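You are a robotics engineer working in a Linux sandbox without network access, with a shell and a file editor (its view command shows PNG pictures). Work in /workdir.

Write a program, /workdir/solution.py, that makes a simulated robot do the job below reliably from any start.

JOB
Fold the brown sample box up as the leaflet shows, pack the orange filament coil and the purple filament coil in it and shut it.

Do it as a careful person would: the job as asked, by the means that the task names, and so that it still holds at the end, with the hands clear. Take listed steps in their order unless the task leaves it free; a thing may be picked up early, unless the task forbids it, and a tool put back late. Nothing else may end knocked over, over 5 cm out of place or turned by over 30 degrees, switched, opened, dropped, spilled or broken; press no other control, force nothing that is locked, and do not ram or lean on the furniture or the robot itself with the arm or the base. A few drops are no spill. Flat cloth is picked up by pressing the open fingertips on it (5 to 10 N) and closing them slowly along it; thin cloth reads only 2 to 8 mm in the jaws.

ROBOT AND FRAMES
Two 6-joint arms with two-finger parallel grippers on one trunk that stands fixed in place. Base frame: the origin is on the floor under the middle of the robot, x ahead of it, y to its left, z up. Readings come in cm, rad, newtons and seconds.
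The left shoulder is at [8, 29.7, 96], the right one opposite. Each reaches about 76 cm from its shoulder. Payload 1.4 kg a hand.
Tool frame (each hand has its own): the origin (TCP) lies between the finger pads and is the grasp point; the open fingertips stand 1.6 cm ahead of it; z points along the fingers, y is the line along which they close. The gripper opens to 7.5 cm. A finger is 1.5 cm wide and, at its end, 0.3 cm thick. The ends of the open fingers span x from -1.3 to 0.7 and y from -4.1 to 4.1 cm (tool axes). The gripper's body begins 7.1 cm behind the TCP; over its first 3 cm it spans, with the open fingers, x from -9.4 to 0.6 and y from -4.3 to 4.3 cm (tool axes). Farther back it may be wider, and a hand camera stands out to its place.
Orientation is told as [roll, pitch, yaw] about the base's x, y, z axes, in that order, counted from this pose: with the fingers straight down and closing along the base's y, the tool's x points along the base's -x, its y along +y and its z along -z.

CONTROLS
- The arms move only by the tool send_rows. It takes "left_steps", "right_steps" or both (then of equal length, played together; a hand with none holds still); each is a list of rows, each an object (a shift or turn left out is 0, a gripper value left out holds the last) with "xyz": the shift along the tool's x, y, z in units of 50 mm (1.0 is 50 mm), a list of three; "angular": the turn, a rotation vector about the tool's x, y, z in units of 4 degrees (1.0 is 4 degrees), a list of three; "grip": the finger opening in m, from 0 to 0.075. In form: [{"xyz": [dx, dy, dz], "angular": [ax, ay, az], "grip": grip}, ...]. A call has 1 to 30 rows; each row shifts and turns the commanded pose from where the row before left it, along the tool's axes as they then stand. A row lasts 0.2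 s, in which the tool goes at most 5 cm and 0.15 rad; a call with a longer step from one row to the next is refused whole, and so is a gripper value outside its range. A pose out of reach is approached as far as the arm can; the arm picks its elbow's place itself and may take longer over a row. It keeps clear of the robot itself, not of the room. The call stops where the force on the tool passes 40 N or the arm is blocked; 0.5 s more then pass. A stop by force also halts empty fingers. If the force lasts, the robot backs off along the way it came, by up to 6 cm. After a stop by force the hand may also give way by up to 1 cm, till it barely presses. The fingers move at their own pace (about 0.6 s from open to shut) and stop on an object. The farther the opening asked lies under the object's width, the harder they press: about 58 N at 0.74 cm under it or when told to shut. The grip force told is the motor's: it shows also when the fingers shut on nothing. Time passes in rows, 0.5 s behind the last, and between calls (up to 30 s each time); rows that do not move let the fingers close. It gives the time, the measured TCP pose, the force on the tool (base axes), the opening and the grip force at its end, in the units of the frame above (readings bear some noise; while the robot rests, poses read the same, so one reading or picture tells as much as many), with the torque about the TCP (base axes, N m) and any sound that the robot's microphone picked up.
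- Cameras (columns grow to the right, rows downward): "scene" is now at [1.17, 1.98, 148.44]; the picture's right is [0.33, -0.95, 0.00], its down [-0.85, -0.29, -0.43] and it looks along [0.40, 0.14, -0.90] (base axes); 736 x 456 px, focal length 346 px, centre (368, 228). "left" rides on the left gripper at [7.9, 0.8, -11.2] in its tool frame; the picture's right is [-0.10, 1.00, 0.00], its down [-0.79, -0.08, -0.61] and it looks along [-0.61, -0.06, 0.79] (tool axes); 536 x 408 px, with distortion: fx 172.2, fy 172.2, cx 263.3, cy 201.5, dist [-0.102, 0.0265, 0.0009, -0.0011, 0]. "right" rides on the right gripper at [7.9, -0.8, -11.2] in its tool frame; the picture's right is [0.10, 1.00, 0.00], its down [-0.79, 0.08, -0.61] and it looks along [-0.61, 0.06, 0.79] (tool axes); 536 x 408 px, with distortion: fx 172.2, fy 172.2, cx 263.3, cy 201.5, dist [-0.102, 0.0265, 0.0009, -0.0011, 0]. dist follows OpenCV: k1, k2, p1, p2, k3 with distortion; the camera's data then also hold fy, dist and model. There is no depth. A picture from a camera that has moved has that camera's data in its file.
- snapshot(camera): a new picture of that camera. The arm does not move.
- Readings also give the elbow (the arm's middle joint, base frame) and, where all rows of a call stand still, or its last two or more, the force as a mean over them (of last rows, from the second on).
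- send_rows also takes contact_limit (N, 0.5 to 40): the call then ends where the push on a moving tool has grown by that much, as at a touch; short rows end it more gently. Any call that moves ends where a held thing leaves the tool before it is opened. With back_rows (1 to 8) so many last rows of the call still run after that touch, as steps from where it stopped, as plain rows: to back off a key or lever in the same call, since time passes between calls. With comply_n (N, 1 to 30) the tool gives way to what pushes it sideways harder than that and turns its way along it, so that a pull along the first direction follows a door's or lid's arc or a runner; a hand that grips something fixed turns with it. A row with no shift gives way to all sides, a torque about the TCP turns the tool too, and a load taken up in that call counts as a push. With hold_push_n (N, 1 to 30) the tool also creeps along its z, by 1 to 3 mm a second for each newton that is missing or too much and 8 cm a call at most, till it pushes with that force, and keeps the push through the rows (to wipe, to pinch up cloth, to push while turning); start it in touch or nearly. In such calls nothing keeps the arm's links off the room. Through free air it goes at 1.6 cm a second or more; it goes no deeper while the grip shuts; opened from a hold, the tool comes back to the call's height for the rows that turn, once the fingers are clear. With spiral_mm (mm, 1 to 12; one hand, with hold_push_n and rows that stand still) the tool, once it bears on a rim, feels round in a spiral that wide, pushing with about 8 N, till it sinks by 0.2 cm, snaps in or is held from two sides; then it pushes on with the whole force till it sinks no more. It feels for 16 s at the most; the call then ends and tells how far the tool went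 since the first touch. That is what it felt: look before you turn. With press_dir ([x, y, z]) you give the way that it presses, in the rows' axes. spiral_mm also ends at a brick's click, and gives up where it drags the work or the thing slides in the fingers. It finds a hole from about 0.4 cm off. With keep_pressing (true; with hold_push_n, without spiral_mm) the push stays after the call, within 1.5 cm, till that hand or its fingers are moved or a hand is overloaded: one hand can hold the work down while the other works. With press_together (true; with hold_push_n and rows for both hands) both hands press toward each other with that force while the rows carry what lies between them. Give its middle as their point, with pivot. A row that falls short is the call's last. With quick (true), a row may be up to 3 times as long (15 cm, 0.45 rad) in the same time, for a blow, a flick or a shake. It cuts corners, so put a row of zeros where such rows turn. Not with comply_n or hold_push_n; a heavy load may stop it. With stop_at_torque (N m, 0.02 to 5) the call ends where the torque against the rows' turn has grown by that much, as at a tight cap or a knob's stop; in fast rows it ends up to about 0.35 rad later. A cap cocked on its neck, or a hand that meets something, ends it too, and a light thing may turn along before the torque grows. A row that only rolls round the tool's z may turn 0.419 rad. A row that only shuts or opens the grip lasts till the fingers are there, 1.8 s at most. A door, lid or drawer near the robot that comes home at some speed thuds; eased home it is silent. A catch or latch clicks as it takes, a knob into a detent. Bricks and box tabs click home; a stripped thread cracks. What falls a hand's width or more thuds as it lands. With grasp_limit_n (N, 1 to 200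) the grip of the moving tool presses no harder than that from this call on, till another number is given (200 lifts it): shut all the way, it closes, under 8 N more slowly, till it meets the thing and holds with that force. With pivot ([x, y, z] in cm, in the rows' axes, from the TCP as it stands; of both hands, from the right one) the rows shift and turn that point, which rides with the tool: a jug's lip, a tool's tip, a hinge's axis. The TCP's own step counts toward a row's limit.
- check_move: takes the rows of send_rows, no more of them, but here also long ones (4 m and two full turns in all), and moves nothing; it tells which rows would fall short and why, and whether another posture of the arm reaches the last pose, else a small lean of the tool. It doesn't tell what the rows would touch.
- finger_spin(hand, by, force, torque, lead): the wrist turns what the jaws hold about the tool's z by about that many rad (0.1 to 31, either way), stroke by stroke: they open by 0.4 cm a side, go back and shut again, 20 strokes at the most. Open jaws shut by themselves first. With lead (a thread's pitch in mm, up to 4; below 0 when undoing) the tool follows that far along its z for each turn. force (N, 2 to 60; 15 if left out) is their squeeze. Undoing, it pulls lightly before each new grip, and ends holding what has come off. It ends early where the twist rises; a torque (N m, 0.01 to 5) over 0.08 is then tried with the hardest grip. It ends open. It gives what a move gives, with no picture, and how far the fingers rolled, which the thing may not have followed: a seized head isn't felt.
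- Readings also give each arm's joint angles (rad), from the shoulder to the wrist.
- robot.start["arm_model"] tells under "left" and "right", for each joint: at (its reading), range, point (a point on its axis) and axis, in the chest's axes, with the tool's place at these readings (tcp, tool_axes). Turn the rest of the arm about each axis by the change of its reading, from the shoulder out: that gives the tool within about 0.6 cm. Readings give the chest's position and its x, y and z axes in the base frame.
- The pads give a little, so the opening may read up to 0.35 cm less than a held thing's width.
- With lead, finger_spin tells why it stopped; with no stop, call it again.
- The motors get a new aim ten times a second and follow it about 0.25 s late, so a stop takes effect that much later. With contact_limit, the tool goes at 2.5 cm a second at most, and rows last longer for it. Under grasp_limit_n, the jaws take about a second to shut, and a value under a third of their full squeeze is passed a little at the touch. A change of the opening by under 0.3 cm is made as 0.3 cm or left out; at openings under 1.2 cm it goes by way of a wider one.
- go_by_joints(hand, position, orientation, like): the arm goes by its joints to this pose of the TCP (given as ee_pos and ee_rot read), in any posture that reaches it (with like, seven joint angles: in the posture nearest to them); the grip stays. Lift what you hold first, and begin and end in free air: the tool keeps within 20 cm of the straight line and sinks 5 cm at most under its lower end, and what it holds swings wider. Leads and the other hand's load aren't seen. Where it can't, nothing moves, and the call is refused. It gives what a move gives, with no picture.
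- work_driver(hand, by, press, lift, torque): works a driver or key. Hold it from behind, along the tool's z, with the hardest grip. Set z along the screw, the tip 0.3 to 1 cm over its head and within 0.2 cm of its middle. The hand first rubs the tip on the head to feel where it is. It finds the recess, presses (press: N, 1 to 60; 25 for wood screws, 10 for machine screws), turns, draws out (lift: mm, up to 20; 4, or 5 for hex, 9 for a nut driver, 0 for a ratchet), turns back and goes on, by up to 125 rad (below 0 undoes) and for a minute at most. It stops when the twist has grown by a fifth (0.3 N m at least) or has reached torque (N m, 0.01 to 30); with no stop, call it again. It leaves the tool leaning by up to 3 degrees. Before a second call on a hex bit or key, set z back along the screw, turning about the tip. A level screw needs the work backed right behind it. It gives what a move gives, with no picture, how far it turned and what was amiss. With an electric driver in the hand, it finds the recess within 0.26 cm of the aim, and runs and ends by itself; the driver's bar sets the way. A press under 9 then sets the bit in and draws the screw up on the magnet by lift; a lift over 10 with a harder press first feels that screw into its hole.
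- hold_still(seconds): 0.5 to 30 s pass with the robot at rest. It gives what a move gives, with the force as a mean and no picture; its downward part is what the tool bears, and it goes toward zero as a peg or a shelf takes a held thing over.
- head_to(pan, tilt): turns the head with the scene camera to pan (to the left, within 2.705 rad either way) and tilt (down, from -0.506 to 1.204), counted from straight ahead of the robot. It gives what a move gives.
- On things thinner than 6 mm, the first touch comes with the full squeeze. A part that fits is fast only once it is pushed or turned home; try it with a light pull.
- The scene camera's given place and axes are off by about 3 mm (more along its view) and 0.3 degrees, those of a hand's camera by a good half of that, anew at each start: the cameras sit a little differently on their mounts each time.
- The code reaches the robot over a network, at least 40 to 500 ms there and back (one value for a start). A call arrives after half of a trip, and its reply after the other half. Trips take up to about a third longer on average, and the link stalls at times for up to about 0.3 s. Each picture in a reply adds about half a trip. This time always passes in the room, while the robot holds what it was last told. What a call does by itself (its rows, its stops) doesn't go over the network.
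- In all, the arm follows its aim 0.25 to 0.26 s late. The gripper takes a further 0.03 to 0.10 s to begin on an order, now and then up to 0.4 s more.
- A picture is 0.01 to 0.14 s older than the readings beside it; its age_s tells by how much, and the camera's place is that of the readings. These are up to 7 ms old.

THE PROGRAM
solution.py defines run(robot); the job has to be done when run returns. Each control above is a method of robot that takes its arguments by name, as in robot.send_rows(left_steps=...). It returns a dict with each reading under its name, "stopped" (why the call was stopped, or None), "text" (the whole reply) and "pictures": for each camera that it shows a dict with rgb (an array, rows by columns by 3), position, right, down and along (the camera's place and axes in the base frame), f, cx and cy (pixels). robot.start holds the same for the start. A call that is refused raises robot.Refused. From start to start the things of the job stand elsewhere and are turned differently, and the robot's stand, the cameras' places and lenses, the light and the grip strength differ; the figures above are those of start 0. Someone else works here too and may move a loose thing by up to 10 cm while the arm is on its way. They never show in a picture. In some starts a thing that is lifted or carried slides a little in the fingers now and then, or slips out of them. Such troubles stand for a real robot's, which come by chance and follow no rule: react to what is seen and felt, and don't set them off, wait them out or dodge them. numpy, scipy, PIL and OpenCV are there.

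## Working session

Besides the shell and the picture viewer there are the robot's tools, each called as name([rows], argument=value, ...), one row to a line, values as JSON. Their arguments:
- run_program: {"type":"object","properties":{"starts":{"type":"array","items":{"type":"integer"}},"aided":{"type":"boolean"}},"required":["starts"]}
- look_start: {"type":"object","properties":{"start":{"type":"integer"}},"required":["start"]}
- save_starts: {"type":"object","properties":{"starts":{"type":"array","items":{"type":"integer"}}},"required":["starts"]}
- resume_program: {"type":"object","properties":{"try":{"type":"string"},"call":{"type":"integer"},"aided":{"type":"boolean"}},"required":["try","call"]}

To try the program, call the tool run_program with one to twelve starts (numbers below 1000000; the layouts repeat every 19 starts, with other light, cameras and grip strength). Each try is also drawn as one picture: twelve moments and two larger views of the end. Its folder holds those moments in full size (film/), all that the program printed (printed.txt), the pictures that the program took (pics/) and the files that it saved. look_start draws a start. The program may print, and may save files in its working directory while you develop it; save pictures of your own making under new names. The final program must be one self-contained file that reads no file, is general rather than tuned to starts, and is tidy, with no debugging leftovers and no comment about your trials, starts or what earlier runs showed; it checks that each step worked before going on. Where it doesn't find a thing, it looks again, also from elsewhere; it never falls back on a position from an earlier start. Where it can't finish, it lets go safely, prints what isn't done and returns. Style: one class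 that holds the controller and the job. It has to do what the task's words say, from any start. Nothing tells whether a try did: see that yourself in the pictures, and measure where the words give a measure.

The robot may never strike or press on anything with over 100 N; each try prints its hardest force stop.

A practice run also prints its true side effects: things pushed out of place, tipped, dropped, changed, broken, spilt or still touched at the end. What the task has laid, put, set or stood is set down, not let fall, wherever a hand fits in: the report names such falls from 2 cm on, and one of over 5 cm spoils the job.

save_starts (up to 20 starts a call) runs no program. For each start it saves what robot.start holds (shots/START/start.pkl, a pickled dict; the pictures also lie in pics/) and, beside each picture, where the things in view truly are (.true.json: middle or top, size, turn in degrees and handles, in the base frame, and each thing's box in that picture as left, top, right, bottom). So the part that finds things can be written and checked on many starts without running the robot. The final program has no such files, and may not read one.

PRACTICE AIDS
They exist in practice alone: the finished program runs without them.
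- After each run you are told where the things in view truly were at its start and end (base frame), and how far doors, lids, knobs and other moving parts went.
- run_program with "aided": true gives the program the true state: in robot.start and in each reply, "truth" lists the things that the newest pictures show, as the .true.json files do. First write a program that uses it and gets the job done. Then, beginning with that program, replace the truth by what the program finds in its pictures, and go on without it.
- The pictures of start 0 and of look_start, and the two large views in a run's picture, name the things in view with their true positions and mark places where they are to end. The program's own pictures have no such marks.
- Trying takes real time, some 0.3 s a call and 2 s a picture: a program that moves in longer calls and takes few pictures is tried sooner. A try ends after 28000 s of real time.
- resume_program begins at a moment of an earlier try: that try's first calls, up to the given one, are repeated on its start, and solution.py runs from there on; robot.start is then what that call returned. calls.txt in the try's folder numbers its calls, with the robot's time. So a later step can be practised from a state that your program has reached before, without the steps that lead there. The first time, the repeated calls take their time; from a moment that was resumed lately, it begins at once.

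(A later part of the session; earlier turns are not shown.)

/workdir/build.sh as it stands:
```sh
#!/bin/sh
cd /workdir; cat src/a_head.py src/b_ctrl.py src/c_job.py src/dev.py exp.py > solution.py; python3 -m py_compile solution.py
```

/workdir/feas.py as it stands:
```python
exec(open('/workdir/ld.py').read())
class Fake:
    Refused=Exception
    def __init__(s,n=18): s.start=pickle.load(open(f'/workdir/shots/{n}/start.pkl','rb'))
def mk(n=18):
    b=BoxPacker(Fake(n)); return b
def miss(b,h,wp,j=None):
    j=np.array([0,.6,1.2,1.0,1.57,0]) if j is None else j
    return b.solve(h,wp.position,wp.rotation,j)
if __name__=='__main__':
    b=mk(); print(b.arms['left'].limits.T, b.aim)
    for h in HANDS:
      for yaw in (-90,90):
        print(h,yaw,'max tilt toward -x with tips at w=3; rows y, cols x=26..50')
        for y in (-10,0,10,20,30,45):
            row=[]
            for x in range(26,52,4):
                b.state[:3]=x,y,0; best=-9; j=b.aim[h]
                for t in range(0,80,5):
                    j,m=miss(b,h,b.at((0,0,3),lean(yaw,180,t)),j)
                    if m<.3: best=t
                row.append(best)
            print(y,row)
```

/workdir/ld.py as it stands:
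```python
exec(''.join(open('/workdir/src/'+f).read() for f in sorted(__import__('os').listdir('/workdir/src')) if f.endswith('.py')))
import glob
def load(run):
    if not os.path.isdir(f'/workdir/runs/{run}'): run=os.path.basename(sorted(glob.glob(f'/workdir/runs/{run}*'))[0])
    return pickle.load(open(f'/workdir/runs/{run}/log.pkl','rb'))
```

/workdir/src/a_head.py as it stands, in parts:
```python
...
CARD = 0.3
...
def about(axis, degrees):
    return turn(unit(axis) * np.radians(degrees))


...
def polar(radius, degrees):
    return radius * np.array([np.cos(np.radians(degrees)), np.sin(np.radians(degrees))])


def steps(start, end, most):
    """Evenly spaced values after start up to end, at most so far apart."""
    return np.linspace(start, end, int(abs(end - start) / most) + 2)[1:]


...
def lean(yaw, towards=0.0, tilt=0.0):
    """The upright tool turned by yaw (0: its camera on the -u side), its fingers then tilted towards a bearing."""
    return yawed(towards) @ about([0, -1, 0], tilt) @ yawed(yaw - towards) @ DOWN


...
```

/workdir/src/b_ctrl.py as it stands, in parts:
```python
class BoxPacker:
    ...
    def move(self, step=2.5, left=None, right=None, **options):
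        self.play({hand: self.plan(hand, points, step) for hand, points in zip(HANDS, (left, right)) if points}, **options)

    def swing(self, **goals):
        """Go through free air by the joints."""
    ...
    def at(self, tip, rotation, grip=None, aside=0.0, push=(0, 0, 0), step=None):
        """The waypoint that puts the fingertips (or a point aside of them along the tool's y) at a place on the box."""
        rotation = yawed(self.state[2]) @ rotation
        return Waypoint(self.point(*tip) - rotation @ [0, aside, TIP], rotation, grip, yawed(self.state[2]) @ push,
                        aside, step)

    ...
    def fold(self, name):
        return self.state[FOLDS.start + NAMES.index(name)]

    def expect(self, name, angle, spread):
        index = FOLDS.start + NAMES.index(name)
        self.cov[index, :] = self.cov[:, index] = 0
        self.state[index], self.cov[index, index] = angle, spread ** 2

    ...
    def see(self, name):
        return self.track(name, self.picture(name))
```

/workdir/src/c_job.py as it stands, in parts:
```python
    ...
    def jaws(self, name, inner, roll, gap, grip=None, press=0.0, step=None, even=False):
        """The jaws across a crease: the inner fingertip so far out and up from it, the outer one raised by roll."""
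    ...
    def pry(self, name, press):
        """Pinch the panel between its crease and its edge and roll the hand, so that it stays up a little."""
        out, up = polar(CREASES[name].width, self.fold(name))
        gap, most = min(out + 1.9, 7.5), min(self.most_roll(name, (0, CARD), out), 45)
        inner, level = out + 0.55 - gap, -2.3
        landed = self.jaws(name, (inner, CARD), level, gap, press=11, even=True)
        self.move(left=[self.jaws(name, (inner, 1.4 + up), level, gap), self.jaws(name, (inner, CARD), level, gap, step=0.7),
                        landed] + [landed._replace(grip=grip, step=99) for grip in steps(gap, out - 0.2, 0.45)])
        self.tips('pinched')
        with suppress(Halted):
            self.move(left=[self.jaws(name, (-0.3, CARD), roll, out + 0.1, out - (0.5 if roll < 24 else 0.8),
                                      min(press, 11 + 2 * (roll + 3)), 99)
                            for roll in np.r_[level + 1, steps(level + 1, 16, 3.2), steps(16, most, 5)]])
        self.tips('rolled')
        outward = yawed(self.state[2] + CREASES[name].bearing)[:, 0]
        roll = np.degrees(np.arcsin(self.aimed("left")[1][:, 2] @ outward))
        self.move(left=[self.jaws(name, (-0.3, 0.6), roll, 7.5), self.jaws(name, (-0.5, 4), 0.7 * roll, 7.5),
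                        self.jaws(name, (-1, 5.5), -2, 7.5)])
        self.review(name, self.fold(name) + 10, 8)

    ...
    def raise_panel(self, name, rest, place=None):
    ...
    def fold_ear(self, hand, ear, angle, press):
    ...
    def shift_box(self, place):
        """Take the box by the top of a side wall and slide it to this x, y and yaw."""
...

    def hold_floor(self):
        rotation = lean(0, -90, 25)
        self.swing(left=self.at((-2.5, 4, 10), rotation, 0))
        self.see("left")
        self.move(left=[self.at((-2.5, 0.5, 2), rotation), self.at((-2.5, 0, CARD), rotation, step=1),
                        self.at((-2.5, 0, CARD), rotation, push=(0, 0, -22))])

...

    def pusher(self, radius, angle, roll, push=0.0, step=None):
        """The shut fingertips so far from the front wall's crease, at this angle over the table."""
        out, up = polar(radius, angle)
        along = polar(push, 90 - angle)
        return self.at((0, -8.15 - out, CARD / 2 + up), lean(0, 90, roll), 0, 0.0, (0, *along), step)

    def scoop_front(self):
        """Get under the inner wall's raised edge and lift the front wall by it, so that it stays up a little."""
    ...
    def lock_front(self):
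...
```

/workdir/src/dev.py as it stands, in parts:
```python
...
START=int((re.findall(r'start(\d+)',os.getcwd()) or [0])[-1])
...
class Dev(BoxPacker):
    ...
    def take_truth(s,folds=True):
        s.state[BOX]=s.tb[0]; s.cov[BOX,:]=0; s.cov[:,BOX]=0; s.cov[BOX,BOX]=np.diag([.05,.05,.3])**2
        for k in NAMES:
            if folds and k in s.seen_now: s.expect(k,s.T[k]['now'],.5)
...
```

run_program(starts=[16,35,54,73], aided=true)

```text
start 16: the program ran to its end; ended at 326 s after 139 calls; force stops 0; side effects: sample box is still touched; sample box front is still touched; sample box inner is still touched; picture: runs/023_start16/film.png
truly, at the start (base frame, cm): brown sample box middle [38.9, 18.0, 74.1], turned 15.0 degrees; orange filament coil middle [33.9, -20.4, 74.8], turned -92.0 degrees; brown sample box inside top [38.9, 18.2, 74.3], turned 15.0 degrees; purple filament coil middle [50.0, -16.6, 74.8], turned 62.0 degrees; brown sample box left side middle [28.7, 15.3, 74.1], turned to -0.0 degrees (shut 90.0, open 0.0); brown sample box left front ear middle [31.5, 4.9, 74.1], turned to -0.0 degrees (shut 90.0, open 0.0); brown sample box left back ear middle [26.0, 25.7, 74.1], turned to 0.0 degrees (shut 90.0, open 0.0); brown sample box front wall middle [41.7, 7.3, 74.1], turned to -0.0 degrees (shut 90.0, open 0.0); brown sample box back wall middle [36.1, 28.7, 74.1], turned to -0.0 degrees (shut 90.0, open 0.0); brown sample box wall top middle [42.6, 4.2, 74.1], turned to -0.0 degrees (shut 90.0, open 0.0); brown sample box inner wall middle [43.4, 1.1, 74.1], turned to -0.0 degrees (shut 90.0, open 0.0); brown sample box right side middle [49.1, 20.7, 74.1], turned to -0.0 degrees (shut 90.0, open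 0.0); brown sample box right front ear middle [51.9, 10.3, 74.1], turned to -0.0 degrees (shut 90.0, open 0.0); brown sample box right back ear middle [46.4, 31.1, 74.1], turned to 0.0 degrees (shut 90.0, open 0.0); brown sample box left lid wing middle [24.2, 36.9, 74.1], turned to 0.0 degrees (shut 90.0, open 0.0); brown sample box lid middle [33.4, 38.9, 74.1], turned to -0.0 degrees (shut 90.0, open 0.0)
truly, at the end (base frame, cm): brown sample box middle [38.2, 9.6, 74.1], turned 0.0 degrees; orange filament coil middle [33.9, -20.4, 74.8], turned -92.0 degrees; brown sample box inside top [38.2, 9.8, 74.3], turned 0.0 degrees; purple filament coil middle [50.0, -16.6, 74.8], turned 62.0 degrees; brown sample box inner wall middle [38.2, 4.0, 79.0], turned to 110.6 degrees (shut 90.0, open 0.0); brown sample box wall top middle [38.2, 1.5, 80.3], turned to 13.5 degrees (shut 90.0, open 0.0); brown sample box front wall middle [38.2, 1.5, 77.1], turned to 89.8 degrees (shut 90.0, open 0.0); brown sample box right front ear middle [43.3, 1.8, 77.4], turned to 89.7 degrees (shut 90.0, open 0.0); brown sample box left side middle [30.2, 9.7, 77.0], turned to 82.4 degrees (shut 90.0, open 0.0); brown sample box left front ear middle [33.1, 1.8, 77.4], turned to 89.7 degrees (shut 90.0, open 0.0); brown sample box left back ear middle [33.1, 18.0, 77.4], turned to 79.4 degrees (shut 90.0, open 0.0); brown sample box right side middle [46.3, 9.6, 77.0], turned to 82.4 degrees (shut 90.0, open 0.0); brown sample box right back ear middle [43.4, 17.8, 77.4], turned to 82.2 degrees (shut 90.0, open 0.0); brown sample box back wall middle [38.3, 20.7, 74.1], turned to 0.1 degrees (shut 90.0, open 0.0); brown sample box lid middle [38.3, 31.3, 74.2], turned to -0.1 degrees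 (shut 90.0, open 0.0); brown sample box left lid wing middle [28.9, 31.6, 74.2], turned to 0.2 degrees (shut 90.0, open 0.0)
truly, parts that move: brown sample box left side turns from 90 (shut) to 0 (open) degrees: -0 at the start, -0 to 140.4 on the way, 82.4 at the end; brown sample box left front ear turns from 90 (shut) to 0 (open) degrees: -0 at the start, -11.7 to 147.1 on the way, 89.7 at the end; brown sample box left back ear turns from 90 (shut) to 0 (open) degrees: 0 at the start, -11.6 to 144.9 on the way, 79.4 at the end; brown sample box front wall turns from 90 (shut) to 0 (open) degrees: -0 at the start, -0.3 to 90.7 on the way, 89.8 at the end; brown sample box back wall turns from 90 (shut) to 0 (open) degrees: -0 at the start, -0.8 to 1.4 on the way, 0.1 at the end; brown sample box wall top turns from 90 (shut) to 0 (open) degrees: -0 at the start, -0.3 to 13.5 on the way, 13.5 at the end; brown sample box inner wall turns from 90 (shut) to 0 (open) degrees: -0 at the start, -0.2 to 110.6 on the way, 110.6 at the end; brown sample box right side turns from 90 (shut) to 0 (open) degrees: -0 at the start, -0 to 141.3 on the way, 82.4 at the end
EXCEPTION

start 35: the program ran to its end; ended at 329 s after 143 calls; force stops 0; side effects: sample box is still touched; sample box front is still touched; sample box inner is still touched; picture: runs/023_start35/film.png
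truly, at the start (base frame, cm): brown sample box middle [38.9, 18.0, 74.1], turned 15.0 degrees; orange filament coil middle [33.9, -20.4, 74.8], turned -92.0 degrees; brown sample box inside top [38.9, 18.2, 74.3], turned 15.0 degrees; purple filament coil middle [50.0, -16.6, 74.8], turned 62.0 degrees; brown sample box left side middle [28.7, 15.3, 74.1], turned to -0.0 degrees (shut 90.0, open 0.0); brown sample box back wall middle [36.1, 28.7, 74.1], turned to -0.0 degrees (shut 90.0, open 0.0); brown sample box left back ear middle [26.0, 25.7, 74.1], turned to 0.0 degrees (shut 90.0, open 0.0); brown sample box right side middle [49.1, 20.7, 74.1], turned to -0.0 degrees (shut 90.0, open 0.0); brown sample box front wall middle [41.7, 7.3, 74.1], turned to -0.0 degrees (shut 90.0, open 0.0); brown sample box left front ear middle [31.5, 4.9, 74.1], turned to -0.0 degrees (shut 90.0, open 0.0); brown sample box right back ear middle [46.4, 31.1, 74.1], turned to 0.0 degrees (shut 90.0, open 0.0); brown sample box lid middle [33.4, 38.9, 74.1], turned to -0.0 degrees (shut 90.0, open 0.0); brown sample box left lid wing middle [24.2, 36.9, 74.1], turned to 0.0 degrees (shut 90.0, open 0.0); brown sample box wall top middle [42.6, 4.2, 74.1], turned to -0.0 degrees (shut 90.0, open 0.0); brown sample box right front ear middle [51.9, 10.3, 74.1], turned to -0.0 degrees (shut 90.0, open 0.0); brown sample box inner wall middle [43.4, 1.1, 74.1], turned to -0.0 degrees (shut 90.0, open 0.0)
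truly, at the end (base frame, cm): brown sample box middle [38.2, 9.1, 74.1], turned -1.0 degrees; orange filament coil middle [33.9, -20.4, 74.8], turned -92.0 degrees; brown sample box inside top [38.2, 9.3, 74.3], turned -1.0 degrees; purple filament coil middle [50.0, -16.6, 74.8], turned 62.0 degrees; brown sample box inner wall middle [38.2, 3.8, 79.4], turned to 104.4 degrees (shut 90.0, open 0.0); brown sample box wall top middle [38.2, 1.1, 80.3], turned to 10.3 degrees (shut 90.0, open 0.0); brown sample box front wall middle [38.2, 1.0, 77.1], turned to 90.5 degrees (shut 90.0, open 0.0); brown sample box left side middle [30.1, 9.2, 77.0], turned to 81.1 degrees (shut 90.0, open 0.0); brown sample box right front ear middle [43.3, 1.3, 77.5], turned to 90.8 degrees (shut 90.0, open 0.0); brown sample box left front ear middle [33.0, 1.4, 77.5], turned to 90.8 degrees (shut 90.0, open 0.0); brown sample box left back ear middle [33.1, 17.5, 77.5], turned to 79.3 degrees (shut 90.0, open 0.0); brown sample box back wall middle [38.3, 20.2, 74.1], turned to 0.1 degrees (shut 90.0, open 0.0); brown sample box right side middle [46.3, 9.1, 77.0], turned to 81.1 degrees (shut 90.0, open 0.0); brown sample box right back ear middle [43.5, 17.3, 77.5], turned to 82.3 degrees (shut 90.0, open 0.0); brown sample box lid middle [38.4, 30.8, 74.2], turned to -0.1 degrees (shut 90.0, open 0.0); brown sample box left lid wing middle [29.0, 31.2, 74.2], turned to 0.1 degrees (shut 90.0, open 0.0)
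truly, parts that move: brown sample box left side turns from 90 (shut) to 0 (open) degrees: -0 at the start, -0 to 140.5 on the way, 81.1 at the end; brown sample box back wall turns from 90 (shut) to 0 (open) degrees: -0 at the start, -0.8 to 0.5 on the way, 0.1 at the end; brown sample box left back ear turns from 90 (shut) to 0 (open) degrees: 0 at the start, -11.8 to 144.5 on the way, 79.3 at the end; brown sample box right side turns from 90 (shut) to 0 (open) degrees: -0 at the start, -0 to 138.9 on the way, 81.1 at the end; brown sample box front wall turns from 90 (shut) to 0 (open) degrees: -0 at the start, -0.4 to 91 on the way, 90.5 at the end; brown sample box left front ear turns from 90 (shut) to 0 (open) degrees: -0 at the start, -11.8 to 146.4 on the way, 90.8 at the end; brown sample box right back ear turns from 90 (shut) to 0 (open) degrees: 0 at the start, -7.9 to 147.4 on the way, 82.3 at the end; brown sample box lid turns from 90 (shut) to 0 (open) degrees: -0 at the start, -0.2 to 0.1 on the way, -0.1 at the end
EXCEPTION

start 54: the program ran to its end; ended at 360 s after 155 calls; force stops 2, the hardest at 40 N; side effects: sample box is still touched; sample box front is still touched; sample box inner is still touched; picture: runs/023_start54/film.png
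truly, at the start (base frame, cm): brown sample box middle [38.9, 18.0, 74.1], turned 15.0 degrees; orange filament coil middle [33.9, -20.5, 74.8], turned -92.0 degrees; brown sample box inside top [38.9, 18.2, 74.3], turned 15.0 degrees; purple filament coil middle [50.0, -16.6, 74.8], turned 62.0 degrees; brown sample box left side middle [28.7, 15.3, 74.1], turned to -0.0 degrees (shut 90.0, open 0.0); brown sample box back wall middle [36.1, 28.7, 74.1], turned to -0.0 degrees (shut 90.0, open 0.0); brown sample box left back ear middle [26.0, 25.7, 74.1], turned to 0.0 degrees (shut 90.0, open 0.0); brown sample box right side middle [49.1, 20.7, 74.1], turned to -0.0 degrees (shut 90.0, open 0.0); brown sample box front wall middle [41.8, 7.3, 74.1], turned to -0.0 degrees (shut 90.0, open 0.0); brown sample box left front ear middle [31.5, 4.9, 74.1], turned to -0.0 degrees (shut 90.0, open 0.0); brown sample box right back ear middle [46.4, 31.1, 74.1], turned to 0.0 degrees (shut 90.0, open 0.0); brown sample box lid middle [33.4, 38.9, 74.1], turned to -0.0 degrees (shut 90.0, open 0.0); brown sample box left lid wing middle [24.2, 36.9, 74.1], turned to 0.0 degrees (shut 90.0, open 0.0); brown sample box wall top middle [42.6, 4.2, 74.1], turned to -0.0 degrees (shut 90.0, open 0.0); brown sample box right front ear middle [51.9, 10.3, 74.1], turned to -0.0 degrees (shut 90.0, open 0.0); brown sample box right lid wing middle [42.5, 41.7, 74.1], turned to 0.0 degrees (shut 90.0, open 0.0)
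truly, at the end (base frame, cm): brown sample box middle [38.3, 9.3, 74.1], turned -1.0 degrees; orange filament coil middle [33.9, -20.5, 74.8], turned -92.0 degrees; brown sample box inside top [38.3, 9.5, 74.3], turned -1.0 degrees; purple filament coil middle [50.0, -16.6, 74.8], turned 62.0 degrees; brown sample box inner wall middle [38.3, 3.7, 78.9], turned to 111.5 degrees (shut 90.0, open 0.0); brown sample box wall top middle [38.2, 1.3, 80.3], turned to 15.4 degrees (shut 90.0, open 0.0); brown sample box front wall middle [38.2, 1.2, 77.1], turned to 90.4 degrees (shut 90.0, open 0.0); brown sample box right front ear middle [43.3, 1.5, 77.4], turned to 90.7 degrees (shut 90.0, open 0.0); brown sample box left side middle [30.3, 9.4, 77.0], turned to 82.8 degrees (shut 90.0, open 0.0); brown sample box left front ear middle [33.1, 1.6, 77.4], turned to 90.7 degrees (shut 90.0, open 0.0); brown sample box left back ear middle [33.3, 17.8, 77.4], turned to 79.4 degrees (shut 90.0, open 0.0); brown sample box right side middle [46.3, 9.2, 77.0], turned to 82.8 degrees (shut 90.0, open 0.0); brown sample box back wall middle [38.5, 20.4, 74.1], turned to 0.1 degrees (shut 90.0, open 0.0); brown sample box right back ear middle [43.6, 17.5, 77.4], turned to 81.9 degrees (shut 90.0, open 0.0); brown sample box lid middle [38.6, 31.0, 74.2], turned to -0.1 degrees (shut 90.0, open 0.0); brown sample box left lid wing middle [29.2, 31.4, 74.2], turned to 0.5 degrees (shut 90.0, open 0.0)
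truly, parts that move: brown sample box left side turns from 90 (shut) to 0 (open) degrees: -0 at the start, -0 to 140.7 on the way, 82.8 at the end; brown sample box back wall turns from 90 (shut) to 0 (open) degrees: -0 at the start, -1.9 to 2.1 on the way, 0.1 at the end; brown sample box left back ear turns from 90 (shut) to 0 (open) degrees: 0 at the start, -12.3 to 144.5 on the way, 79.4 at the end; brown sample box right side turns from 90 (shut) to 0 (open) degrees: -0 at the start, -0 to 139.5 on the way, 82.8 at the end; brown sample box front wall turns from 90 (shut) to 0 (open) degrees: -0 at the start, -0.3 to 90.5 on the way, 90.4 at the end; brown sample box left front ear turns from 90 (shut) to 0 (open) degrees: -0 at the start, -12.3 to 147 on the way, 90.7 at the end; brown sample box right back ear turns from 90 (shut) to 0 (open) degrees: 0 at the start, -9.6 to 146.5 on the way, 81.9 at the end; brown sample box lid turns from 90 (shut) to 0 (open) degrees: -0 at the start, -0.6 to 0.1 on the way, -0.1 at the end
EXCEPTION

start 73: the program ran to its end; ended at 354 s after 161 calls; force stops 1, the hardest at 40 N; side effects: none; picture: runs/023_start73/film.png
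truly, at the start (base frame, cm): brown sample box middle [38.9, 18.0, 74.1], turned 15.0 degrees; orange filament coil middle [33.9, -20.5, 74.8], turned -92.0 degrees; brown sample box inside top [38.9, 18.2, 74.3], turned 15.0 degrees; purple filament coil middle [50.0, -16.6, 74.8], turned 62.0 degrees; brown sample box left side middle [28.7, 15.3, 74.1], turned to -0.0 degrees (shut 90.0, open 0.0); brown sample box back wall middle [36.1, 28.7, 74.1], turned to -0.0 degrees (shut 90.0, open 0.0); brown sample box left back ear middle [26.0, 25.7, 74.1], turned to 0.0 degrees (shut 90.0, open 0.0); brown sample box right side middle [49.1, 20.7, 74.1], turned to -0.0 degrees (shut 90.0, open 0.0); brown sample box front wall middle [41.8, 7.3, 74.1], turned to -0.0 degrees (shut 90.0, open 0.0); brown sample box right back ear middle [46.4, 31.1, 74.1], turned to 0.0 degrees (shut 90.0, open 0.0); brown sample box left front ear middle [31.5, 4.9, 74.1], turned to -0.0 degrees (shut 90.0, open 0.0); brown sample box lid middle [33.4, 38.9, 74.1], turned to -0.0 degrees (shut 90.0, open 0.0); brown sample box left lid wing middle [24.2, 36.9, 74.1], turned to 0.0 degrees (shut 90.0, open 0.0); brown sample box wall top middle [42.6, 4.2, 74.1], turned to -0.0 degrees (shut 90.0, open 0.0); brown sample box right front ear middle [51.9, 10.3, 74.1], turned to -0.0 degrees (shut 90.0, open 0.0); brown sample box inner wall middle [43.4, 1.1, 74.1], turned to -0.0 degrees (shut 90.0, open 0.0)
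truly, at the end (base frame, cm): brown sample box middle [39.5, 10.1, 74.1], turned -7.0 degrees; orange filament coil middle [33.9, -20.5, 74.8], turned -92.0 degrees; brown sample box inside top [39.5, 10.2, 74.3], turned -7.0 degrees; purple filament coil middle [50.0, -16.6, 74.8], turned 62.0 degrees; brown sample box left front ear middle [33.4, 2.5, 77.3], turned to 81.7 degrees (shut 90.0, open 0.0); brown sample box left back ear middle [35.5, 19.0, 77.3], turned to 80.4 degrees (shut 90.0, open 0.0); brown sample box right front ear middle [43.5, 1.1, 77.4], turned to 78.3 degrees (shut 90.0, open 0.0); brown sample box left side middle [31.6, 11.1, 77.1], turned to 83.9 degrees (shut 90.0, open 0.0); brown sample box inner wall middle [37.5, -5.5, 76.8], turned to 69.7 degrees (shut 90.0, open 0.0); brown sample box front wall middle [38.1, -0.9, 74.2], turned to 0.0 degrees (shut 90.0, open 0.0); brown sample box right back ear middle [45.6, 17.6, 77.4], turned to 82.0 degrees (shut 90.0, open 0.0); brown sample box wall top middle [37.7, -4.1, 74.2], turned to -0.1 degrees (shut 90.0, open 0.0); brown sample box back wall middle [40.9, 21.0, 74.2], turned to 0.0 degrees (shut 90.0, open 0.0); brown sample box right side middle [47.4, 9.0, 77.0], turned to 83.0 degrees (shut 90.0, open 0.0); brown sample box lid middle [42.3, 31.5, 74.2], turned to -0.0 degrees (shut 90.0, open 0.0); brown sample box left lid wing middle [32.9, 33.1, 74.2], turned to 0.3 degrees (shut 90.0, open 0.0)
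truly, parts that move: brown sample box left side turns from 90 (shut) to 0 (open) degrees: -0 at the start, -0 to 142.1 on the way, 83.9 at the end; brown sample box back wall turns from 90 (shut) to 0 (open) degrees: -0 at the start, -2.1 to 1.2 on the way, 0 at the end; brown sample box left back ear turns from 90 (shut) to 0 (open) degrees: 0 at the start, -15.8 to 144.7 on the way, 80.4 at the end; brown sample box right side turns from 90 (shut) to 0 (open) degrees: -0 at the start, -0 to 140.6 on the way, 83 at the end; brown sample box front wall turns from 90 (shut) to 0 (open) degrees: -0 at the start, -0.6 to 3.9 on the way, 0 at the end; brown sample box right back ear turns from 90 (shut) to 0 (open) degrees: 0 at the start, -12 to 147.2 on the way, 82 at the end; brown sample box left front ear turns from 90 (shut) to 0 (open) degrees: -0 at the start, -15.9 to 146.4 on the way, 81.7 at the end; brown sample box lid turns from 90 (shut) to 0 (open) degrees: -0 at the start, -0.7 to 0.3 on the way, -0 at the end
```

```bash
cd /workdir; python3 tr.py 023_start16 112 150 | cut -c1-170 | head -40; echo; python3 tr.py 023_start73 128 165 s| cut -c1-170 | head -40; python3 tr.py 023_start54 1 150 s| grep -B1 -A2 TEXT | cut -c1-150
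```

```text
#112 see r 0.61 err(-0.3,-0.2,-0.1)
#113 R(7.8,-12.2,4.1) d(-0.1,0,-0.1) F(-3,-2,5) g0.2 Sf=88 box(38.2,9.6,0)
#114 R(5.5,-4.1,4.1) d(0.5,0.5,0.5) F(-3,-3,11) g0.2 EfF=146
#116 R(3.6,-8.3,9.3) d(-0.2,-0.1,-0.4) F(0,1,-3) g3.0 Sf=84 EfF=78
#117 see r 0.76 err(-0.2,-0.6,-0.3)
#118 R(0.1,-22.1,7.8) d(0.1,-0.2,-0.6) F(6,1,-2) g0.0
#119 see r 0.75 err(-0.3,-0.5,-0.4)
#120 L(-2.6,4.1,10.0) d(0.2,0.2,-0.1) F(1,0,2) g0.0
#121 see l 0.67 err(-0.2,-0.4,-0.4)
#122 L(-2.5,0,0.3) d(-0.3,0.2,-0.2) F(0,1,25) g0.0
#123 R(0,-18.2,0.8) d(-0.4,-0.1,-0.2) F(-4,-1,3) g0.0
under (-0.4,-18.3,0.6) (-0.4,-18.3,0.6) grip 45.5 T (0.02,0.07,0.04)
#124 R(0,-10.3,8.7) d(0.2,0.4,0.1) F(0,-2,-3) g0.0 Sf=81 EfF=82 top=8 inner=50 front=59
#126 R(0,-21.1,7.6) d(0.1,0.1,-0.1) F(-5,2,2) g0.0 top=0 inner=31 front=29
#127 see r 0.49 err(-0.2,-0.4,-0.4) EfF:77/82
#128 R(0,-18.9,2.3) d(-0.4,-0.2,-0.2) F(1,-1,2) g0.2
#129 R(0,-13.4,2.4) d(0,0.1,0.1) F(-1,-2,2) g0.2
#130 R(0,-11.5,3.9) d(-0.1,-0.2,-0.4) F(1,-3,-4) g2.0 front=56
#131 R(0,-9.1,5.9) d(0.3,0.1,-0.6) F(0,-2,-3) g4.5 EnF=90 EfF=90 front=90
#132 R(0,-7.3,7.1) d(0.3,0.4,-0.1) F(1,-2,-3) g6.0 top=5 inner=39
#133 R(0,-7.1,7.4) d(0.2,0.2,-0.1) F(1,-1,3) g6.3 inner=36
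#134 R(0,-6.6,6.9) d(-0.1,0.2,-0.4) F(1,0,-2) g6.0 top=8 inner=53
#135 R(0,-6.2,6.2) d(-0.2,-0.1,-0.5) F(-3,-4,4) g5.7 top=12 inner=68
#136 R(0,-6.0,5.5) d(-0.1,-0.1,-0.5) F(-4,-5,4) g5.4 inner=91
#137 R(0,-6.0,4.9) d(-0.1,0.5,-0.3) F(-4,-6,9) g4.8 inner=102
#138 R(0,-6.2,4.0) d(0,0.7,0.2) F(-5,-7,14) g4.6 inner=106
TEXT right hand OOR: row 1 (row 1: the arm would meet the other arm; short by 2.0 cm and 0.017 rad)
#139 R(0,-5.7,3.9) d(0,0,0) F(-3,-5,13) g4.3 inner=110
Traceback (most recent call last):
File "solution.py", line 940, in run
try: experiment(d)
~~~~~~~~~~^^^
File "solution.py", line 961, in experiment
d.lock_front(); d.leave_floor()
~~~~~~~~~~~~^^
File "solution.py", line 828, in lock_front
self.move(right=[self.folding(angle, self.RADIUS, push)])
~~~~~~~~~^^^^^^^^^^^^^^^^^^^^^^^^^^^^^^^^^^^^^^^^^^^^^^^^
File "solution.py", line 430, in move
self.play({hand: self.plan(hand, points, step) for hand, points in zip(HANDS, (left, right)) if points}, **options)

#128 R(3.6,-8.3,9.3) d(-0.2,-0.2,-0.5) F(0,0,-3) g3.0 Sf=83 EfF=72
#130 R(0.1,-22.1,7.9) d(-0.2,-0.2,-0.6) F(5,1,-2) g0.0
#132 L(-2.5,4.1,10.0) d(0.4,0.1,-0.3) F(0,0,3) g0.0
#134 L(-2.5,0,0.3) d(-0.2,0.5,-0.2) F(1,2,29) g0.0
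#135 R(0,-15.0,0.6) d(0.3,-0.2,0.1) F(-3,-5,2) g0.0
under (0.3,-15.2,0.7) (0.3,-15.2,0.7) grip 45.4 T (-0.01,0.08,0.07)
#136 R(0,-10.3,8.7) d(-0.2,0.5,0.6) F(-1,-1,-3) g0.0
#138 R(0,-21.1,7.6) d(-0.4,-0.2,-0.4) F(2,1,-0) g0.0
#139 see r 0.55 err(-0.4,-0.2,-0.6) front:33/0
#140 R(0,-18.9,2.3) d(-0.3,-0.2,-0.1) F(-3,-3,3) g0.2
#141 R(0,-13.4,2.4) d(0,-0.1,0.2) F(-3,-5,4) g0.2 top=6 inner=110 front=4
#142 R(0,-11.5,3.9) d(0.1,-0.2,-0.1) F(0,-4,-3) g2.0 inner=130
#143 R(0,-9.1,5.9) d(0,0.1,0.2) F(0,-2,-4) g4.5 inner=133
#144 R(0,-7.3,7.1) d(-0.2,0.4,0.2) F(0,0,-4) g6.0 top=0 inner=91 front=0
#145 R(0,-7.1,7.4) d(-0.2,0.4,-0.1) F(1,0,3) g6.3 inner=75
#146 R(0,-6.6,6.9) d(-0.5,-0.3,-1.3) F(0,-1,-3) g6.0 inner=70
#147 R(0,-6.2,6.3) d(-0.7,-1.4,-1.9) F(-4,-5,2) g5.7
#148 R(0,-6.1,5.5) d(-0.8,-1.1,-1.8) F(-4,-5,2) g5.1
#149 R(0,-6.2,5.0) d(-0.7,-1.1,-2.5) F(-4,-6,1) g4.5
#150 R(0,-6.4,4.3) d(-0.5,-0.9,-3.7) F(-6,-7,1) g4.2 EfF=76
#151 R(0,-6.7,3.5) d(-0.3,-0.7,-3.5) F(4,4,12) g3.8
#152 R(0,-6.9,2.8) d(-0.2,-0.2,-2.9) F(2,3,14) g3.0 EfF=82
#153 R(0,-7.3,2.2) d(-0.1,0.4,-2.2) F(4,6,10) g2.3 EfF=88
#154 R(0,-7.8,1.7) d(0,1.0,-1.7) F(4,6,6) g1.3 EfF=94
#155 R(0,-7.9,1.9) d(-0.2,0.1,-1.7) F(4,7,0) g0.1
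0.06 59.1 EfF=91
#157 R(0,-7.5,2.3) d(-0.5,-0.7,-0.6) F(1,0,-3) g3.0 EfF=78
#158 R(0,-7.5,9.0) d(0,-0.1,-0.2) F(0,0,-2) g3.0
#159 L(-2.5,4.0,10.0) d(0.1,0.1,-0.3) F(0,-1,-2) g0.0
#160 see r 0.61 err(-0.4,-0.2,-0.7) front:32/0 inner:49/70 EfF:73/78
#161 see s 0.42 err(-0.4,-0.1,-0.4) front:32/0 inner:49/70 EfF:73/78
#13 L(-6.7,3.0,5.5) d(-0.3,0.1,-0.2) F(2,-3,-2) g7.5 Sn=20
TEXT stopped in row 11 (left hand): the force on the tool passed its limit at 40 N (the readings are from after the stop); CMD=MEAS
#15 L(-10.4,3.1,0.3) d(0,0,0) F(-1,0,2) g6.6  box(38.2,17.9,14.4)
#16 L(-10.4,3.1,10.4) d(-0.1,0.2,-0.1) F(-1,-1,-2) g7.5
--
#64 L(-2.0,-13.6,4.0) d(-0.2,0.2,-0.3) F(1,-1,1) g7.5
TEXT stopped in row 10 (left hand): the force on the tool passed its limit at 40 N (the readings are from after the stop); CMD=MEAS
#66 L(-1.5,-17.3,0.5) d(0,0,0) F(1,-1,3) g6.4
#67 L(-1.5,-17.3,10.4) d(-0.3,0.3,-0.5) F(1,0,-2) g7.5
```

```bash
cd /workdir; python3 - <<'E'
c=open('src/c_job.py').read()
i=c.index("    def hold_floor"); j=c.index("    def pusher")
c=c[:i]+'''    def on_floor(self, hand, back, height, grip=None, press=0.0, step=None):
        """The shut fingertips over the box's floor, leaning away from the other hand."""
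        side = 1 if hand == "left" else -1
        return self.at((-2, side * (2.5 + back), height), lean(0, -90 * side, 30), grip, 0.0, (0, 0, -press), step)

    def hold_floor(self, hand):
        self.swing(**{hand: self.on_floor(hand, 1.5, 10, 0)})
        self.see(hand)
        self.move(**{hand: [self.on_floor(hand, 0, 2), self.on_floor(hand, 0, CARD, step=0.7),
                            self.on_floor(hand, 0, CARD, press=20)]})

    def leave_floor(self, hand):
        self.move(**{hand: [self.on_floor(hand, 0, CARD), self.on_floor(hand, 1.5, 10)]})

'''+c[j:]
c+='''
    # ---- the back wall and the lid ----

    def on_flap(self, back, roll, radius, grip, step=None):
        """The jaws across the flap while the back wall and the lid stand at this angle."""
        out, up = polar(21.14, back) + polar(radius, 90 + roll)
        return self.at((0, 8.15 + out, CARD / 2 + up), lean(0, 90, roll), grip, step=step)

    def behind_lid(self, radius, angle, roll, step=None):
        out, up = polar(radius, angle)
        return self.at((0, 8.15 + out, CARD / 2 + up), lean(0, -90, roll), 0, step=step)

    def raise_back(self):
        start = self.fold("flap") - 90
        self.swing(left=self.on_flap(0, start, 9, 4.5))
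        self.see("left")
        self.hold_floor("right")
        start = self.fold("flap") - 90
        self.move(left=[self.on_flap(0, start, 6.5, 4.5), self.on_flap(0, start, 3, 4.5, 1.2), self.on_flap(0, start, 3, 0.3),
                        self.on_flap(0, start, 3, 0)])
        self.move(left=[self.on_flap(a, min(start + a, start + 0.75 * a + 3), 3, 0, 99) for a in steps(0, 55, 3)])
        self.now = self.robot.hold_still(seconds=1)
        self.move(left=[self.on_flap(a, start + 0.75 * a + 3, 3, 0, 99) for a in steps(55, 27, 4)]
                  + [self.on_flap(26, start + 24, 3, 4.5), self.on_flap(26, start + 24, 8, 4.5), self.on_flap(35, 0, 12, 4.5)])
        self.expect("back", 26, 5)
        self.expect("lid", 0, 2)
        self.expect("flap", self.fold("flap"), 5)
        self.see("left")
        back = self.fold("back")
        self.move(left=[self.behind_lid(29, back + 8, 20), self.behind_lid(26, back - 9, 50), self.behind_lid(19, back - 8, 50)])
        self.move(left=[self.behind_lid(np.interp(a, [25, 60], [19, 16]), a, 50, 99) for a in steps(back - 8, 98, 4)])
        self.now = self.robot.hold_still(seconds=2)
        self.move(left=[self.behind_lid(16, 60, 50), self.behind_lid(22, 35, 50), self.behind_lid(28, 35, 40)])
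        self.leave_floor("right")
        self.expect("back", 48, 6)
        self.expect("lid", 3, 5)
        self.see("right")

    def closing(self, angle, push, radius=4.5):
        """One fingertip holds the back wall upright; the other has laid the lid over by this angle."""
        span = [-0.3, 1.37] + polar(radius, 90 + angle) + polar(CARD / 2, angle)
        gap = np.hypot(*span)
        return self.at((0, 8.45, 4.6), lean(0, -90, np.degrees(np.arctan2(span[1], -span[0]))), gap, gap / 2, (0, *push),
                       0.5)._replace(aside=0.0)

    def close_lid(self):
        block = lean(0, 90, 35)
        self.swing(right=self.at((0, -13, 9), block, 0))
        self.see("right")
        self.move(right=[self.at((0, -10.5, 3.5), block), self.at((0, -8.7, 3.5), block, step=0.7)])
        behind = lean(0, -90, 62)
        self.move(left=[self.at((0, 26, 6), behind, 0), self.at((0, 15, 2.6), behind), self.at((0, 12, 3), behind)])
        for outer, gap, push in (((10.3, 4), 3, 3), ((8.9, 4.6), 5.5, 3)):
            self.move(left=[self.at((0, *outer), behind, gap, gap / 2, (0, -push, 0), 0.8)])
        for angle, push in ((15, (-4, -1)), (30, (-4, -2)), (45, (-4, -4)), (60, (-4, -6)), (75, (-4, -8)), (90, (-4, -12))):
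            self.move(left=[self.closing(angle, push)])
        self.move(right=[self.at((0, -11, 5), block), self.at((0, -11, 9), block), self.at((0, -5.5, 9), block)])
        self.move(right=[self.at((0, -5.5, 6.1), block, step=0.6)])
        self.move(right=[self.at((0, -5.5, 6.1), block, push=(0, 0, -15))])
        self.now = self.robot.hold_still(seconds=5)
        self.move(left=[self.closing(80, (0, 0))._replace(grip=7.5), self.at((0, 12, 13), lean(0, -90, 25))])
        self.move(right=[self.at((0, -5.5, 6.1), block), self.at((0, -5.5, 8), block, step=0.5)])
        self.move(right=[self.at((0, -14, 14), block)])
'''
c=c.replace("self.jaws(name, (inner, CARD), level, gap, step=0.7)","self.jaws(name, (inner, CARD), level, gap, step=0.5)")
open('src/c_job.py','w').write(c)
E
cat > exp.py <<'E'
def calib(d):
    for k in range(2):
        d.swing(left=d.at((-3,12+3*k,10-4*k),lean(-10-40*k,-30,15+20*k),0)); d.see('left')
def experiment(d):
    flap,wing,d.TOP,d.RADIUS={16:(104,92,(110,175),4.3),35:(104,92,(110,175),4.7),54:(84,92,(110,175),4.5)}[START]
    d.take_truth(); d.swing(right=d.at((-8,-45,22),lean(0),0)); calib(d)
    d.raise_panel(('side',-1),86,(38,16,0))
    d.raise_panel(('side',1),86)
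    d.raise_panel('inner',25)
    for ear in (('ear',1,1),('ear',-1,1),('ear',-1,-1)): d.fold_ear('left',ear,148,9)
    d.shift_box((38,9,0))
    d.swing(left=d.at((0,16,14),lean(0),0))
    for k in range(2):
        d.swing(right=d.at((-3,-18-3*k,12-3*k),lean(30+30*k,60,10+15*k),7.5)); d.see('right')
    d.fold_ear('right',('ear',1,-1),148,9)
    d.swing(right=d.at((0,-22,8),lean(0,90,42),0)); d.see('right')
    d.hold_floor('left'); d.scoop_front()
    d.expect('front',30,6); d.expect('inner',d.fold('inner'),5); d.see('right')
    d.lock_front(); d.leave_floor('left')
    if d.T['front']['now']<80: return
    for k in ('front','top','inner',('side',1),('side',-1),('ear',1,-1),('ear',-1,-1)): d.expect(k,89,2)
    d.see('right'); d.swing(right=d.at((0,-20,14),lean(0),0))
    d.raise_panel('flap',flap)
    d.raise_panel(('wing',-1),wing)
    d.raise_panel(('wing',1),wing)
    d.raise_back()
    d.close_lid()
    d.now=d.robot.hold_still(seconds=3); d.see('scene')
E
./build.sh; python3 - <<'E'
exec(open('/workdir/feas.py').read().split("if __name__")[0])
b=mk(16); b.TOP=(60,160)
for box in ((38,9,0),):
    b.state[:3]=box; j=None; out=[]
    for wp in [b.on_floor('left',0,.3),b.on_flap(0,10,3,0),b.on_flap(55,55,3,0),b.on_flap(26,34,8,0),b.on_flap(35,0,12,0),b.behind_lid(29,34,20),b.behind_lid(26,17,50),b.behind_lid(19,18,50),b.behind_lid(16,98,50),b.behind_lid(28,35,40),b.at((0,26,6),lean(0,-90,62)),b.at((0,15,2.6),lean(0,-90,62))]+[b.closing(a,(0,0)) for a in (15,45,90)]:
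        j,m=miss(b,'left',wp,j); out.append(round(float(m),1))
    print(box,out,[b.closing(a,(0,0)).grip for a in (0,15,45,90)], miss(b,'right',b.on_floor('right',0,.3))[1])
E
```

```text
(38, 9, 0) [0.0, 0.0, 1.4, 0.0, 0.0, 0.0, 0.6, 0.0, 0.0, 0.7, 0.3, 0.0, 0.0, 0.0, 0.0] [np.float64(5.871916211936271), np.float64(5.904872408705555), np.float64(5.752755530873417), np.float64(5.03491807281906)] 0.00025277287358649504
```

```bash
cd /workdir; python3 - <<'E'
exec(open('/workdir/feas.py').read().split("if __name__")[0])
b=mk(16)
for box in ((38,9,0),(41,9,0),(38,4,0)):
    b.state[:3]=box; print(box)
    for nm,f in (('flap55',lambda r:b.on_flap(55,r,3,0)),('beh26',lambda r:b.behind_lid(26,17,r)),('beh28',lambda r:b.behind_lid(28,35,r)),('beh19',lambda r:b.behind_lid(19,18,r)),('b16/60',lambda r:b.behind_lid(16,60,r)),('low',lambda r:b.at((0,26,6),lean(0,-90,r))),('low2',lambda r:b.at((0,15,2.6),lean(0,-90,r)))):
        j=None;o=[]
        for r in range(20,75,5):
            j,m=miss(b,'left',f(r),j); o.append(round(float(m),1))
        print(nm,o,j)
E
```

```text
(38, 9, 0)
flap55 [0.0, 0.0, 0.0, 0.0, 0.1, 0.6, 1.0, 1.5, 2.0, 2.5, 3.1] [0.53 0.69 1.51 1.49 2.58 0.69]
beh26 [0.0, 0.0, 0.0, 0.0, 0.0, 0.0, 0.7, 1.4, 2.1, 2.8, 3.5] [-0.69  1.06  1.26  1.49  0.69 -0.88]
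beh28 [0.0, 0.0, 0.0, 0.3, 0.8, 1.4, 1.9, 2.5, 3.1, 3.7, 4.4] [-0.66  0.78  1.4   1.49  0.64 -0.75]
beh19 [0.0, 0.0, 0.0, 0.0, 0.0, 0.0, 0.0, 0.0, 0.1, 0.8, 1.6] [-0.56  1.11  1.33  1.49  0.62 -0.9 ]
b16/60 [0.0, 0.0, 0.0, 0.0, 0.0, 0.0, 0.0, 0.0, 0.0, 0.0, 0.1] [-0.33  0.85  1.53  1.49  0.46 -0.77]
low [0.0, 0.0, 0.0, 0.0, 0.0, 0.0, 0.0, 0.0, 0.0, 0.8, 1.5] [-0.55  1.11  1.33  1.49  0.62 -0.9 ]
low2 [0.0, 0.0, 0.0, 0.0, 0.0, 0.0, 0.0, 0.0, 0.0, 0.0, 0.0] [-0.3   1.12  1.52  1.18  0.44 -0.73]
(41, 9, 0)
flap55 [0.0, 0.0, 0.0, 0.2, 0.5, 0.9, 1.3, 1.7, 2.2, 2.6, 3.1] [0.5  0.76 1.38 1.49 2.61 0.63]
beh26 [0.0, 0.0, 0.0, 0.0, 0.0, 0.5, 1.1, 1.8, 2.4, 3.1, 3.8] [-0.66  1.11  1.13  1.49  0.65 -0.8 ]
beh28 [0.0, 0.0, 0.2, 0.7, 1.2, 1.7, 2.2, 2.8, 3.3, 3.9, 4.5] [-0.63  0.85  1.28  1.49  0.6  -0.68]
beh19 [0.0, 0.0, 0.0, 0.0, 0.0, 0.0, 0.0, 0.0, 0.5, 1.2, 1.9] [-0.52  1.16  1.2   1.49  0.59 -0.82]
b16/60 [0.0, 0.0, 0.0, 0.0, 0.0, 0.0, 0.0, 0.0, 0.0, 0.0, 0.3] [-0.3   0.91  1.38  1.49  0.45 -0.68]
low [0.0, 0.0, 0.0, 0.0, 0.0, 0.0, 0.0, 0.0, 0.5, 1.1, 1.8] [-0.52  1.16  1.2   1.49  0.58 -0.82]
low2 [0.0, 0.0, 0.0, 0.0, 0.0, 0.0, 0.0, 0.0, 0.0, 0.0, 0.0] [-0.28  1.2   1.35  1.25  0.43 -0.69]
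(38, 4, 0)
flap55 [0.0, 0.0, 0.3, 0.8, 1.2, 1.7, 2.2, 2.8, 3.3, 3.8, 4.4] [0.64 0.7  1.44 1.49 2.53 0.7 ]
beh26 [0.0, 0.0, 0.0, 0.0, 0.0, 0.0, 0.0, 0.1, 0.8, 1.5, 2.2] [-0.59  1.05  1.34  1.49  0.64 -0.88]
beh28 [0.0, 0.0, 0.0, 0.0, 0.0, 0.2, 0.7, 1.3, 1.8, 2.4, 3.0] [-0.56  0.76  1.48  1.49  0.59 -0.74]
beh19 [0.0, 0.0, 0.0, 0.0, 0.0, 0.0, 0.0, 0.0, 0.0, 0.0, 0.3] [-0.45  1.12  1.37  1.49  0.55 -0.91]
b16/60 [0.0, 0.0, 0.0, 0.0, 0.0, 0.0, 0.0, 0.0, 0.0, 0.0, 0.0] [-0.2   0.75  1.68  1.22  0.39 -0.53]
low [0.0, 0.0, 0.0, 0.0, 0.0, 0.0, 0.0, 0.0, 0.0, 0.0, 0.3] [-0.44  1.12  1.37  1.49  0.54 -0.91]
low2 [0.0, 0.0, 0.0, 0.0, 0.0, 0.0, 0.0, 0.0, 0.0, 0.0, 0.0] [-0.17  1.03  1.7   0.85  0.37 -0.46]
```

```bash
cd /workdir; python3 - <<'E'
c=open('src/c_job.py').read()
c=c.replace("lean(0, 90, roll), grip, step=step)","lean(0, 90, roll) @ about([0, 1, 0], -15), grip, step=step)")
c=c.replace("lean(0, -90, roll), 0, step=step)","lean(0, -90, roll) @ about([0, 1, 0], -15), 0, step=step)")
c=c.replace("self.at((0, 26, 6), behind, 0)","self.at((0, 24, 5), behind, 0)")
open('src/c_job.py','w').write(c)
E
./build.sh; python3 - <<'E'
exec(open('/workdir/feas.py').read().split("if __name__")[0])
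b=mk(16); b.TOP=(60,160)
for box in ((38,9,0),(40,9,0)):
    b.state[:3]=box; j=None; out=[]
    for wp in [b.on_floor('left',0,.3),b.on_flap(0,10,3,0),b.on_flap(55,55,3,0),b.on_flap(26,34,8,0),b.on_flap(35,0,12,0),b.behind_lid(29,34,20),b.behind_lid(26,17,50),b.behind_lid(19,18,50),b.behind_lid(16,98,50),b.behind_lid(28,35,40),b.at((0,24,5),lean(0,-90,62)),b.at((0,15,2.6),lean(0,-90,62))]+[b.closing(a,(0,0)) for a in (15,45,90)]:
        j,m=miss(b,'left',wp,j); out.append(round(float(m),1))
    print(box,out)
E
```

```text
(38, 9, 0) [0.0, 0.0, 0.0, 0.0, 0.0, 0.0, 0.0, 0.0, 0.0, 0.0, 0.0, 0.0, 0.0, 0.0, 0.0]
(40, 9, 0) [0.0, 0.0, 0.0, 0.0, 0.0, 0.0, 0.0, 0.0, 0.0, 0.0, 0.0, 0.0, 0.0, 0.0, 0.0]
```

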